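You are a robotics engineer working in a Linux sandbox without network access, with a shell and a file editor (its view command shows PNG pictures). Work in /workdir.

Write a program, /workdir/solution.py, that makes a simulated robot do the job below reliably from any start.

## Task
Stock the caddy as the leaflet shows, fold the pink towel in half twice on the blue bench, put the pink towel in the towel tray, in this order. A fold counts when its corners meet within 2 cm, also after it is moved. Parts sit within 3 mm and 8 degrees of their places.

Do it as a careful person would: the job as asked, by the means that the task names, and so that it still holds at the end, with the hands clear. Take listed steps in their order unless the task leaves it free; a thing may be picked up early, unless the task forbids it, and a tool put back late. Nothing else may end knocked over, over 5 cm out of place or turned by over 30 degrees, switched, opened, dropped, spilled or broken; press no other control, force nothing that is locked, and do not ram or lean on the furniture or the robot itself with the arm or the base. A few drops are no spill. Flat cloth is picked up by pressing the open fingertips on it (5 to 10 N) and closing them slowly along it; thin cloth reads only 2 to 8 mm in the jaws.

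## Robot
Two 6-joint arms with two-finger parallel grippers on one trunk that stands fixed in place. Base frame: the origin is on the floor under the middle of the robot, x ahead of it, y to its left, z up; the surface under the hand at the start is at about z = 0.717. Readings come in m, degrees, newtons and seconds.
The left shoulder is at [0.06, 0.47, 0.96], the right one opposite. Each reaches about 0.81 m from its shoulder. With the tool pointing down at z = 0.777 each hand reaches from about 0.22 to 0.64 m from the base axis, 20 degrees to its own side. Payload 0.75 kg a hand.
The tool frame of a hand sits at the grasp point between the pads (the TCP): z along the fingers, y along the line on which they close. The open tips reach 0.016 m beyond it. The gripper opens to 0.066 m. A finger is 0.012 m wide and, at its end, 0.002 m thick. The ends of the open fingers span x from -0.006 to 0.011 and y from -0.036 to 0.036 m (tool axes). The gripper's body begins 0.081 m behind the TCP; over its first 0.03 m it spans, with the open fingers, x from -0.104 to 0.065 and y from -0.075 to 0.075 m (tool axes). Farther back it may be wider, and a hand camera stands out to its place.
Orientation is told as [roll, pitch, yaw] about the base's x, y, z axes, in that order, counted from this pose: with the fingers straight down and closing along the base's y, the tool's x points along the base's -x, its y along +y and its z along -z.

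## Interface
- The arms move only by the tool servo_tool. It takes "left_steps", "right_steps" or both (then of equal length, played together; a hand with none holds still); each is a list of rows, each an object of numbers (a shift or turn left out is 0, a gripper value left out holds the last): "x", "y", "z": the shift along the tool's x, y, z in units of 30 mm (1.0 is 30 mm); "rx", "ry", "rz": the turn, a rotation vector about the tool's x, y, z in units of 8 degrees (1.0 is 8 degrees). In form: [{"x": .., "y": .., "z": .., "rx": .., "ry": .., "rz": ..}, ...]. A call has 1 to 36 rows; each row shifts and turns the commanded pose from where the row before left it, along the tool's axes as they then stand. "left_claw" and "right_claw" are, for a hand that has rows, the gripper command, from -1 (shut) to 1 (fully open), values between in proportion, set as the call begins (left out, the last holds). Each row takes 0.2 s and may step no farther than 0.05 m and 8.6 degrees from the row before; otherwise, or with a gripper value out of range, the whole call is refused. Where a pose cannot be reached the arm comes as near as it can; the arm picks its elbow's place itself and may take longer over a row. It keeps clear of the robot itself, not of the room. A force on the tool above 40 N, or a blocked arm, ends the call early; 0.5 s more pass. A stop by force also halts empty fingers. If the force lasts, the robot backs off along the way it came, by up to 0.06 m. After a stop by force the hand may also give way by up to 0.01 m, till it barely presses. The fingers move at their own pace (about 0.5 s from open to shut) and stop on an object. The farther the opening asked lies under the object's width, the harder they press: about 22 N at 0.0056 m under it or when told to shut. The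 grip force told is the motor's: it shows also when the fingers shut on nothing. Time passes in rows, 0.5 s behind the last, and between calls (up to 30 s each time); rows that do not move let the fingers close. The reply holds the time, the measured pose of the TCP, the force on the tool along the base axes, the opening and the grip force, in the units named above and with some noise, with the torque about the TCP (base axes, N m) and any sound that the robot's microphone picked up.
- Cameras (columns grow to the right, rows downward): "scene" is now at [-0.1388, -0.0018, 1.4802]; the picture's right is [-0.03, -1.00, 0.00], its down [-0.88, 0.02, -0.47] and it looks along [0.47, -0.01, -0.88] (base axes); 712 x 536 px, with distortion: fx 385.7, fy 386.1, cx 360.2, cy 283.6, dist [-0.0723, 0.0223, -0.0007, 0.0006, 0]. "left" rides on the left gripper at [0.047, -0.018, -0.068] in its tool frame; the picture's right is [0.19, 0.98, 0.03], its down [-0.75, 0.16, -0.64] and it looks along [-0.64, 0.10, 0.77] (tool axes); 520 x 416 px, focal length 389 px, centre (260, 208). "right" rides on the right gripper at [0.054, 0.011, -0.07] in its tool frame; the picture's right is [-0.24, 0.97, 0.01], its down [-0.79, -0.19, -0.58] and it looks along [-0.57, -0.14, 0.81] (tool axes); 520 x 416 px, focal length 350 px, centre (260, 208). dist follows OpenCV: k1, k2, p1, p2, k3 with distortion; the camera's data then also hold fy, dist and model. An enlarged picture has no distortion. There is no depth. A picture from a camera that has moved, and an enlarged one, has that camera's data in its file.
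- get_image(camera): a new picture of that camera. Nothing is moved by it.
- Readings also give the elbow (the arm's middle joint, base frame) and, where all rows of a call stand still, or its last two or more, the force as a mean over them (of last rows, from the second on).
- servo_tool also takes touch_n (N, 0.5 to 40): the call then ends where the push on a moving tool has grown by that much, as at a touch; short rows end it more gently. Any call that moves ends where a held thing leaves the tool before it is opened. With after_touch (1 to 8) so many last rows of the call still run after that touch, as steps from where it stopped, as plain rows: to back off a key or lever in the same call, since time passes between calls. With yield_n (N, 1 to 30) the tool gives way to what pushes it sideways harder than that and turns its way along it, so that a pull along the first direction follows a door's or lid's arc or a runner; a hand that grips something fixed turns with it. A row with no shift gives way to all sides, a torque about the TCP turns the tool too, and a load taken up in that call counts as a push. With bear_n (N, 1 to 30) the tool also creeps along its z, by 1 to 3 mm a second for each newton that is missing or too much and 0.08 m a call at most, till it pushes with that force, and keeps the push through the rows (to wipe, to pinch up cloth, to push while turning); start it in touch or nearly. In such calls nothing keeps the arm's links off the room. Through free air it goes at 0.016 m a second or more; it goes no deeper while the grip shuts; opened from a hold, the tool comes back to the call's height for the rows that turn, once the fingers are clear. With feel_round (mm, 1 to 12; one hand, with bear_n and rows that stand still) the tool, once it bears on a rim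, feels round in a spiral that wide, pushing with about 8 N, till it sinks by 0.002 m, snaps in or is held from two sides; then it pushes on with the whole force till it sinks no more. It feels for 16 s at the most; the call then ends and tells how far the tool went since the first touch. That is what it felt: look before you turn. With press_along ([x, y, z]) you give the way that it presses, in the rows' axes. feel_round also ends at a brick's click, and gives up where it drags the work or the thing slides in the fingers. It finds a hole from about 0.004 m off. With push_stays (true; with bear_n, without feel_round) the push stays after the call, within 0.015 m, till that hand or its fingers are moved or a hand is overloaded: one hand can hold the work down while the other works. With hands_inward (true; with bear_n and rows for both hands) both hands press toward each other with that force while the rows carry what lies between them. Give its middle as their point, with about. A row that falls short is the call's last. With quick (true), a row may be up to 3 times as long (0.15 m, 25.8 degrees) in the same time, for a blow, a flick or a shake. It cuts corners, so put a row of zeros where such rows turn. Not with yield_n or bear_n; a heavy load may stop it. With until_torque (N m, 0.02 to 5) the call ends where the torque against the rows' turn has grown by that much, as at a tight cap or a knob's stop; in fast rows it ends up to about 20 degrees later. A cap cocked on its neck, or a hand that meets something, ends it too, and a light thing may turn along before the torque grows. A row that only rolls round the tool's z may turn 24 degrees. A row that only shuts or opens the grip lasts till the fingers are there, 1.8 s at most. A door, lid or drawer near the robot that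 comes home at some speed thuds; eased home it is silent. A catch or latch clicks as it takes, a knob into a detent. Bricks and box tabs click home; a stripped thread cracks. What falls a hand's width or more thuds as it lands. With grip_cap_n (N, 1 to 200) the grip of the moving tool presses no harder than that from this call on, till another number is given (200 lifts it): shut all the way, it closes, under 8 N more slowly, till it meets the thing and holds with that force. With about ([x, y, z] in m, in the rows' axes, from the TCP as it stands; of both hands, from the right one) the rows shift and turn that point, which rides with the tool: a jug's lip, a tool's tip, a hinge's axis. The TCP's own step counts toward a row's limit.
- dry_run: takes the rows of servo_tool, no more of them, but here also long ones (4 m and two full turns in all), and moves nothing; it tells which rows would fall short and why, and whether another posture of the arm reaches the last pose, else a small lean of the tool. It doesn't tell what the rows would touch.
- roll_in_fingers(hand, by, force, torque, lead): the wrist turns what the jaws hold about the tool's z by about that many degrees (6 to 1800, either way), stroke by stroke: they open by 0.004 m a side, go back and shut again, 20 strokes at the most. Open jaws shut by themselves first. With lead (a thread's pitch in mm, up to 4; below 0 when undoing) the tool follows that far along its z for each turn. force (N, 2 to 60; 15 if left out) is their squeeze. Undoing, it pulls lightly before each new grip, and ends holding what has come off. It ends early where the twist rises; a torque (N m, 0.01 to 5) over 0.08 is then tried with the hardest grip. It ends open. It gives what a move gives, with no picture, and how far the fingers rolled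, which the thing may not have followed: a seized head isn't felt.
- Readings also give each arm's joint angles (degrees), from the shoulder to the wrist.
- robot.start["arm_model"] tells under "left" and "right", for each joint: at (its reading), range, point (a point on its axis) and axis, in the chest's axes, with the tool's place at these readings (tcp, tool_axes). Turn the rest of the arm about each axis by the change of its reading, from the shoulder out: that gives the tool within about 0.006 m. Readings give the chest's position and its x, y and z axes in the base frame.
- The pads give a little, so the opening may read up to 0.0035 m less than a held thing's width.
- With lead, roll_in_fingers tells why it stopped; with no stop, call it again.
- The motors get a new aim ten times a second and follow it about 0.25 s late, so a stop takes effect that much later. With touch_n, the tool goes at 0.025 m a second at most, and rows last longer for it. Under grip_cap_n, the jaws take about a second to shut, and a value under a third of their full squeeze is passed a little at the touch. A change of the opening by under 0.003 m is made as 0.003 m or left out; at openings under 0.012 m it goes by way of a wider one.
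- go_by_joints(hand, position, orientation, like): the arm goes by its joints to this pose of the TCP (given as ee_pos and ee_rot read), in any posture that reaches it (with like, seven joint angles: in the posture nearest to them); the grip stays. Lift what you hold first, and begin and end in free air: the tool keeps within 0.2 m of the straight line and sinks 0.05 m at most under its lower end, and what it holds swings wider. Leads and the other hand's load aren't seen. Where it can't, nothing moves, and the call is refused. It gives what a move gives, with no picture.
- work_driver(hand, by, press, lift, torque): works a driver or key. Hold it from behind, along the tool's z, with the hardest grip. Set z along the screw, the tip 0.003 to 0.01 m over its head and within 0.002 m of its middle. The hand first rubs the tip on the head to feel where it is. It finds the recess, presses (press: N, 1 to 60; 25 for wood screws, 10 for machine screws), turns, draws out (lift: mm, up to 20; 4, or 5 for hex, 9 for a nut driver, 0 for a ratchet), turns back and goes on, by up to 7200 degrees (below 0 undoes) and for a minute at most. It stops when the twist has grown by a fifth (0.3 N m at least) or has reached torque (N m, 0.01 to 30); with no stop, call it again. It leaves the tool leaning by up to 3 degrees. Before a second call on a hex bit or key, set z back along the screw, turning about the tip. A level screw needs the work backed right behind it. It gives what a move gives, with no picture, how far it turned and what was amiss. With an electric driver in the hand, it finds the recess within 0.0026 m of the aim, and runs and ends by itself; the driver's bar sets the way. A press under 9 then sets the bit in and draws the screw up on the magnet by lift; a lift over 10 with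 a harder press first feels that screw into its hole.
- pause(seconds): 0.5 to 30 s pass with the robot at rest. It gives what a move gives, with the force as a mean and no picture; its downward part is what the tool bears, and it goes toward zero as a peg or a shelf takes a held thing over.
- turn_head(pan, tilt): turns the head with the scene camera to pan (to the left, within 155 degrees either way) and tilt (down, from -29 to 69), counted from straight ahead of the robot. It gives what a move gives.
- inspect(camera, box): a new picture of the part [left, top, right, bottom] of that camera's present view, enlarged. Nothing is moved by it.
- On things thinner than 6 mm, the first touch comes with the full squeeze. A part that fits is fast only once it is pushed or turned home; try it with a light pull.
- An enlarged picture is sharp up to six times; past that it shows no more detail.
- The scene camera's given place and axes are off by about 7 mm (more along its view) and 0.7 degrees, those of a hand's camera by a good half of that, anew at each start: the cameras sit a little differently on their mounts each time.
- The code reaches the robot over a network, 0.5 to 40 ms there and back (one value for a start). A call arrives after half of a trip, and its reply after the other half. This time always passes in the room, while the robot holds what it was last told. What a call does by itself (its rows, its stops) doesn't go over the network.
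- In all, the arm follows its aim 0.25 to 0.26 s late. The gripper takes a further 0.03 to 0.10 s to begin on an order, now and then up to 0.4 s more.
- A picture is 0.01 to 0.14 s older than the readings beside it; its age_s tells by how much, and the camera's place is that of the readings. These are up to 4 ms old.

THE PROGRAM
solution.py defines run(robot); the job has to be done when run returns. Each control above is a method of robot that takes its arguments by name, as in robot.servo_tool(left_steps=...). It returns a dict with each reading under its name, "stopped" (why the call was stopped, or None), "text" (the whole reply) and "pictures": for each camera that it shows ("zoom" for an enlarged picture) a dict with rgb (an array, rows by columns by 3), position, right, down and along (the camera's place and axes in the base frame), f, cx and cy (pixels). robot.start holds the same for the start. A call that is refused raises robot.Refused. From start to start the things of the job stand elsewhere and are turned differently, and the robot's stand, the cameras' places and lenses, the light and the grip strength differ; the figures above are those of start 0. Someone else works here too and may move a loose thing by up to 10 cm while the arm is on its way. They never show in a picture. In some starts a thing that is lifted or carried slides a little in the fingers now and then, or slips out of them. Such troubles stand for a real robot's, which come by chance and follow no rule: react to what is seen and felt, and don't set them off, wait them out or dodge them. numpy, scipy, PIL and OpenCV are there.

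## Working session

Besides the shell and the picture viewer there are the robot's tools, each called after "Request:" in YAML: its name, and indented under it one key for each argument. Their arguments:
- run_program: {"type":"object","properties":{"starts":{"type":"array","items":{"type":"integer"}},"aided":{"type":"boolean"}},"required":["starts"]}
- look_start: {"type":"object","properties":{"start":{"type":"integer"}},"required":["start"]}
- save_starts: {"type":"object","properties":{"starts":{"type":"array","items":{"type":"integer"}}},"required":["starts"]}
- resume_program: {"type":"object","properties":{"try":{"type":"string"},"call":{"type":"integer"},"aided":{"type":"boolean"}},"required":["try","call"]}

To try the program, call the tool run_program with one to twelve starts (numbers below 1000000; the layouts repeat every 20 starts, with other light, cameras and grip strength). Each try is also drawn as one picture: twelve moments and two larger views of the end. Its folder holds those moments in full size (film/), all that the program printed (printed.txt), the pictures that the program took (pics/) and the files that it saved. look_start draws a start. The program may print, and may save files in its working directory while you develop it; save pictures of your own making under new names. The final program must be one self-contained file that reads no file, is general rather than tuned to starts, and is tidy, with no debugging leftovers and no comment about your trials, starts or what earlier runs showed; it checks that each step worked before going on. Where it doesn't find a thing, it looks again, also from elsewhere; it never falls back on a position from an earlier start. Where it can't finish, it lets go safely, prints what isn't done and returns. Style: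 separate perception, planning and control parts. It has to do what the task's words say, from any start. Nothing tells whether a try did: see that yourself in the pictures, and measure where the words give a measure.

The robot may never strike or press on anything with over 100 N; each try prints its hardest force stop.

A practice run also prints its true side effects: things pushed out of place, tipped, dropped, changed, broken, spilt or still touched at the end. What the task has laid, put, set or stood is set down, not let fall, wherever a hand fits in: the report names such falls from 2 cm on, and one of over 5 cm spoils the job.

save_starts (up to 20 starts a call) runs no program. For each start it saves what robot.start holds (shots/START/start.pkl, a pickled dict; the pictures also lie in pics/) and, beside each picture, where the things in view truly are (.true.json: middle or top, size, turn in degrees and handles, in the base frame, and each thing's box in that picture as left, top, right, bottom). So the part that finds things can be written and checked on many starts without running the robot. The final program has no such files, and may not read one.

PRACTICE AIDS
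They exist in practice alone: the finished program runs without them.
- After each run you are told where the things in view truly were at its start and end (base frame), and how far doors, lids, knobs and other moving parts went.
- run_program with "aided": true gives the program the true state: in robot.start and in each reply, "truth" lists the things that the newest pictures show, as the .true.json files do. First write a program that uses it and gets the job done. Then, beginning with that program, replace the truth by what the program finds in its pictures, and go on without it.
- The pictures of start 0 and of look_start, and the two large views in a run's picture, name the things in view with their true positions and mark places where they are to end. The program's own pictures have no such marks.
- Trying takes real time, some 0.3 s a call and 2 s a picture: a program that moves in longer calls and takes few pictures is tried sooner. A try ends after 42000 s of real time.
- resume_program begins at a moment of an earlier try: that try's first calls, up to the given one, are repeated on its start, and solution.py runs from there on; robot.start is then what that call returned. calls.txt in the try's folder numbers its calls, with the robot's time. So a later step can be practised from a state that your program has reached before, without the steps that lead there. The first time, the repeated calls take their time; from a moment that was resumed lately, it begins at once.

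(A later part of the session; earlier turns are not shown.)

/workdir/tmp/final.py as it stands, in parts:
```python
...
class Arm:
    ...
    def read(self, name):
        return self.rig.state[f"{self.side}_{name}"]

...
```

```bash
cd /workdir && python3 - <<'E'
import glob,re
import numpy as np
n=0
for f in sorted(glob.glob('runs/*/out.txt')):
    if int(f[5:8])<30: continue
    t=open(f).read()
    if 'in hand' not in t: continue
    n+=1
    out=[]
    for l in t.split('\n'):
        m=re.search(r'\[(\d+) .*in hand ([\d.]+) heart \[(.*?)\] foot \[(.*?)\] tilt \[(.*?)\]',l)
        if m:
            h=np.array(m.group(3).split(),float);ft=np.array(m.group(4).split(),float)
            if np.linalg.norm(ft)>3 or float(m.group(2))<0.5: out.append(l[:110])
        if 'FAIL' in l and 'cannot get' not in l: out.append(l[:100])
    print(f,len(re.findall('in hand',t)))
    for o in out: print('    ',o)
print(n)
E
```

```text
runs/035_start0/out.txt 4
runs/035_start10/out.txt 4
runs/035_start11/out.txt 4
runs/035_start13/out.txt 3
     [60 90s] FAIL the brushing timer is not in the hand
runs/035_start2/out.txt 4
runs/035_start3/out.txt 4
runs/035_start5/out.txt 3
     [41 68s] FAIL the microbrush tube is not where it was
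runs/035_start6/out.txt 4
runs/036_start1/out.txt 27
     [138 203s] in hand 0.51 heart [0.4 -0.1 3.1] foot [-1.3 0.5 3.0] tilt [-2.4 -0.8]
     [140 205s] in hand 0.52 heart [3.2 -1.3 2.1] foot [-1.1 -2.9 1.6] tilt [-7.3 2.1]
     [143 209s] in hand 0.31 heart [-4.2 1.8 10.7] foot [2.8 1.8 11.2] tilt [11.1 1.3]
runs/036_start2/out.txt 6
runs/037_start13/out.txt 29
     [139 210s] in hand 0.59 heart [2.1 -0.1 -3.1] foot [1.2 0.2 -3.1] tilt [-1.1 -0.8]
     [141 212s] in hand 0.59 heart [1.3 -1.1 -1.7] foot [0.5 -2.5 -1.8] tilt [-1.5 2.3]
     [144 214s] in hand 0.42 heart [6.5 0.9 3.6] foot [-1.0 0.4 2.4] tilt [-11.8 -0.1]
runs/037_start18/out.txt 28
     [39 69s] in hand 0.69 heart [3.5 0.3 10.9] foot [4.6 1.4 10.5] tilt [2.0 -2.8]
     [89 129s] FAIL the microbrush tube is not in the hand
     [192 283s] in hand 0.38 heart [-1.1 0.7 2.8] foot [5.3 0.9 2.2] tilt [11.0 -1.6]
runs/037_start2/out.txt 27
     [146 200s] in hand 0.33 heart [-0.2 -0.1 0.2] foot [-0.3 0.0 0.2] tilt [0.1 -0.1]
runs/037_start4/out.txt 27
     [143 200s] in hand 0.34 heart [-0.1 0.5 0.2] foot [-0.1 0.6 0.2] tilt [-0.2 -0.1]
runs/037_start5/out.txt 27
     [39 70s] in hand 0.68 heart [0.5 0.1 11.3] foot [0.8 0.1 11.3] tilt [0.7 -0.5]
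     [137 192s] in hand 0.48 heart [3.0 -0.8 -0.5] foot [1.6 -2.0 -0.5] tilt [-2.4 2.2]
     [139 195s] in hand 0.54 heart [-1.6 0.6 8.3] foot [-1.3 1.6 8.3] tilt [0.3 -1.2]
     [142 198s] in hand 0.3 heart [0.0 0.0 0.0] foot [0.0 0.0 0.0] tilt [0.2 0.1]
     [158 222s] FAIL the varnish bottle is not in the hand
     [257 354s] in hand 0.75 heart [0.5 0.1 3.0] foot [0.6 0.0 3.0] tilt [0.5 -0.2]
runs/037_start7/out.txt 27
     [140 191s] in hand 0.35 heart [-0.7 0.6 1.2] foot [-0.6 0.7 1.2] tilt [-0.1 -0.0]
runs/037_start8/out.txt 27
     [143 201s] in hand 0.34 heart [6.4 -1.3 1.9] foot [-0.8 -1.1 1.1] tilt [-11.4 -0.5]
runs/040_start0/out.txt 29
     [33 256s] in hand 0.48 heart [-0.4 0.0 0.6] foot [-0.5 0.3 0.5] tilt [-0.3 0.3]
runs/041_start3/out.txt 6
runs/042_start20/out.txt 27
     [52 84s] FAIL the mouthwash beaker is not where it was
runs/042_start23/out.txt 27
     [165 228s] in hand 0.48 heart [-0.2 0.1 0.2] foot [-0.3 0.3 0.2] tilt [-0.3 -0.2]
runs/042_start26/out.txt 29
     [49 75s] in hand 0.71 heart [0.6 0.0 -0.7] foot [-5.2 -0.1 -1.3] tilt [-10.5 4.4]
runs/042_start29/out.txt 34
     [162 224s] in hand 0.3 heart [0.0 0.0 0.0] foot [0.0 0.0 0.0] tilt [0.0 -0.5]
     [164 227s] in hand 0.3 heart [0.0 0.0 0.0] foot [0.0 0.0 0.0] tilt [0.1 -0.2]
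     [169 233s] in hand 0.35 heart [-4.4 -0.3 13.3] foot [3.8 -0.0 10.0] tilt [3.7 10.4]
     [172 237s] in hand 0.3 heart [0.0 0.0 0.0] foot [0.0 0.0 0.0] tilt [0.6 0.4]
     [175 240s] in hand 0.3 heart [-4.7 -0.2 13.6] foot [2.7 0.4 10.7] tilt [4.5 9.8]
     [181 248s] FAIL the varnish bottle does not sit in its hole
     [272 409s] in hand 0.74 heart [-1.4 -0.1 10.5] foot [-0.1 -1.4 10.4] tilt [1.7 -1.5]
runs/042_start30/out.txt 27
     [63 106s] in hand 0.67 heart [0.1 -0.0 3.9] foot [-0.2 -0.1 3.9] tilt [0.0 -0.1]
runs/042_start31/out.txt 27
runs/042_start32/out.txt 29
     [94 135s] in hand 0.8 heart [0.2 0.0 -0.5] foot [3.1 1.2 -1.4] tilt [1.7 -2.8]
runs/042_start34/out.txt 27
     [331 481s] FAIL the towel is not in the hand
runs/058_start113/out.txt 29
     [145 210s] in hand 0.61 heart [0.3 -0.0 4.2] foot [0.2 0.2 4.2] tilt [0.1 -0.6]
28
```

```bash
cd /workdir && cat an23.py; cat runs/057_start113/pics/039_left.json | head -c 600; ls runs/059_start113 runs/059_start113/pics runs/060_start113/pics; grep "in hand" runs/058_start113/out.txt | cut -c1-110
```

```text
import sys,lib;from lib import *
for s in (2,4,8,18):
    rig,V,caddy,L=load(f'runs/037_start{s}')
    c,col,seated,f0,f1,oth=[h for h in L['keep']['held'] if h[1]=='white'][0]
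    v=[v for v in V if v.call==c][0];F=v.tool@f1;sx=np.sign(apply(inverse(F),v.camera[:3,3])[0])
    P=np.array([[[9*sx,y,z] for y in range(-14,15)] for z in range(6,41,2)])*caddy.scale/1e3
    im=sample(v.rgb,v.project(apply(F,P)));print(s,sx,np.round((im[...,1]-im[...,0]).mean(1)).astype(int))
print('   ',list(range(6,41,2)))
runs/059_start113:
calls.txt
film
film.png
pics
printed.txt
solution.py

runs/059_start113/pics:
047_left.json
047_left.png

runs/060_start113/pics:
045_left.json
045_left.png
[39 71s] in hand 0.79 heart [0.5 0.1 0.6] foot [0.5 -0.3 0.6] tilt [0.9 0.4]
[41 72s] in hand 0.83 heart [-0.0 0.0 0.0] foot [-0.0 -0.1 0.0] tilt [-0.4 0.2]
[44 75s] in hand 0.75 heart [0.0 0.0 -0.0] foot [0.3 -0.1 -0.0] tilt [0.4 0.1]
[63 101s] in hand 0.66 heart [0.0 -0.0 -0.1] foot [-0.0 -0.4 -0.1] tilt [0.3 0.6]
[65 102s] in hand 0.66 heart [0.0 -0.0 -0.0] foot [0.0 0.0 -0.0] tilt [-0.5 0.4]
[68 105s] in hand 0.73 heart [0.1 0.0 -0.0] foot [0.2 0.1 -0.0] tilt [0.2 -0.3]
[89 136s] in hand 0.76 heart [-0.2 -0.0 -0.1] foot [-0.2 -0.2 -0.1] tilt [0.6 0.1]
[91 137s] in hand 0.77 heart [0.0 0.0 -0.0] foot [-0.0 0.0 -0.0] tilt [-0.4 -0.2]
[94 139s] in hand 0.75 heart [0.0 -0.0 -0.1] foot [0.0 -0.0 -0.1] tilt [0.0 -0.0]
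[97 142s] in hand 0.77 heart [-0.0 -0.0 0.0] foot [-0.0 0.0 0.0] tilt [-0.5 0.3]
[100 144s] in hand 0.76 heart [0.0 -0.0 -0.1] foot [-0.2 0.0 -0.0] tilt [-0.1 -0.0]
[120 172s] in hand 0.64 heart [-0.0 0.1 -0.9] foot [-0.9 1.1 -0.7] tilt [-0.7 -1.0]
[122 174s] in hand 0.7 heart [-0.0 0.0 0.0] foot [-0.0 0.0 0.0] tilt [0.1 -0.1]
[125 176s] in hand 0.64 heart [0.0 -0.0 -0.0] foot [0.1 0.0 -0.0] tilt [-0.1 -0.0]
[145 210s] in hand 0.61 heart [0.3 -0.0 4.2] foot [0.2 0.2 4.2] tilt [0.1 -0.6]
[147 211s] in hand 0.69 heart [0.0 0.0 0.0] foot [0.0 -0.1 0.0] tilt [0.1 0.5]
[150 214s] in hand 0.63 heart [-0.3 0.1 0.3] foot [-0.4 0.3 0.3] tilt [-0.3 -0.4]
[169 242s] in hand 0.79 heart [0.1 -0.1 0.1] foot [-0.7 0.3 0.3] tilt [-0.1 -0.9]
[171 243s] in hand 0.8 heart [0.0 -0.0 -0.0] foot [-0.0 -0.0 -0.0] tilt [-0.5 0.2]
[174 246s] in hand 0.75 heart [-0.1 -0.0 0.0] foot [0.4 0.0 -0.1] tilt [0.3 0.5]
[192 271s] in hand 0.79 heart [0.6 0.3 0.2] foot [0.9 -1.3 0.2] tilt [2.1 -0.1]
[194 272s] in hand 0.83 heart [0.0 0.0 -0.0] foot [0.0 -0.1 -0.0] tilt [-0.4 -0.2]
[197 275s] in hand 0.81 heart [-0.1 0.0 0.1] foot [0.1 0.0 0.1] tilt [-0.1 -0.1]
[216 305s] in hand 0.83 heart [0.3 0.0 -1.1] foot [0.2 -0.1 -1.1] tilt [-0.2 -0.1]
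[218 306s] in hand 0.84 heart [-0.0 0.0 -0.0] foot [-0.0 -0.0 -0.0] tilt [-0.4 0.3]
[221 309s] in hand 0.81 heart [0.2 -0.0 -0.2] foot [0.3 0.0 -0.2] tilt [0.3 0.2]
[241 339s] in hand 0.81 heart [0.4 0.0 -1.3] foot [0.3 0.3 -1.2] tilt [-0.5 -0.5]
[243 340s] in hand 0.81 heart [0.0 0.0 -0.0] foot [-0.0 -0.0 -0.0] tilt [0.3 -0.4]
[246 343s] in hand 0.8 heart [0.1 -0.0 -0.1] foot [0.1 0.0 -0.1] tilt [-0.3 -0.3]cat: runs/057_start113/pics/039_left.json: No such file or directory
```

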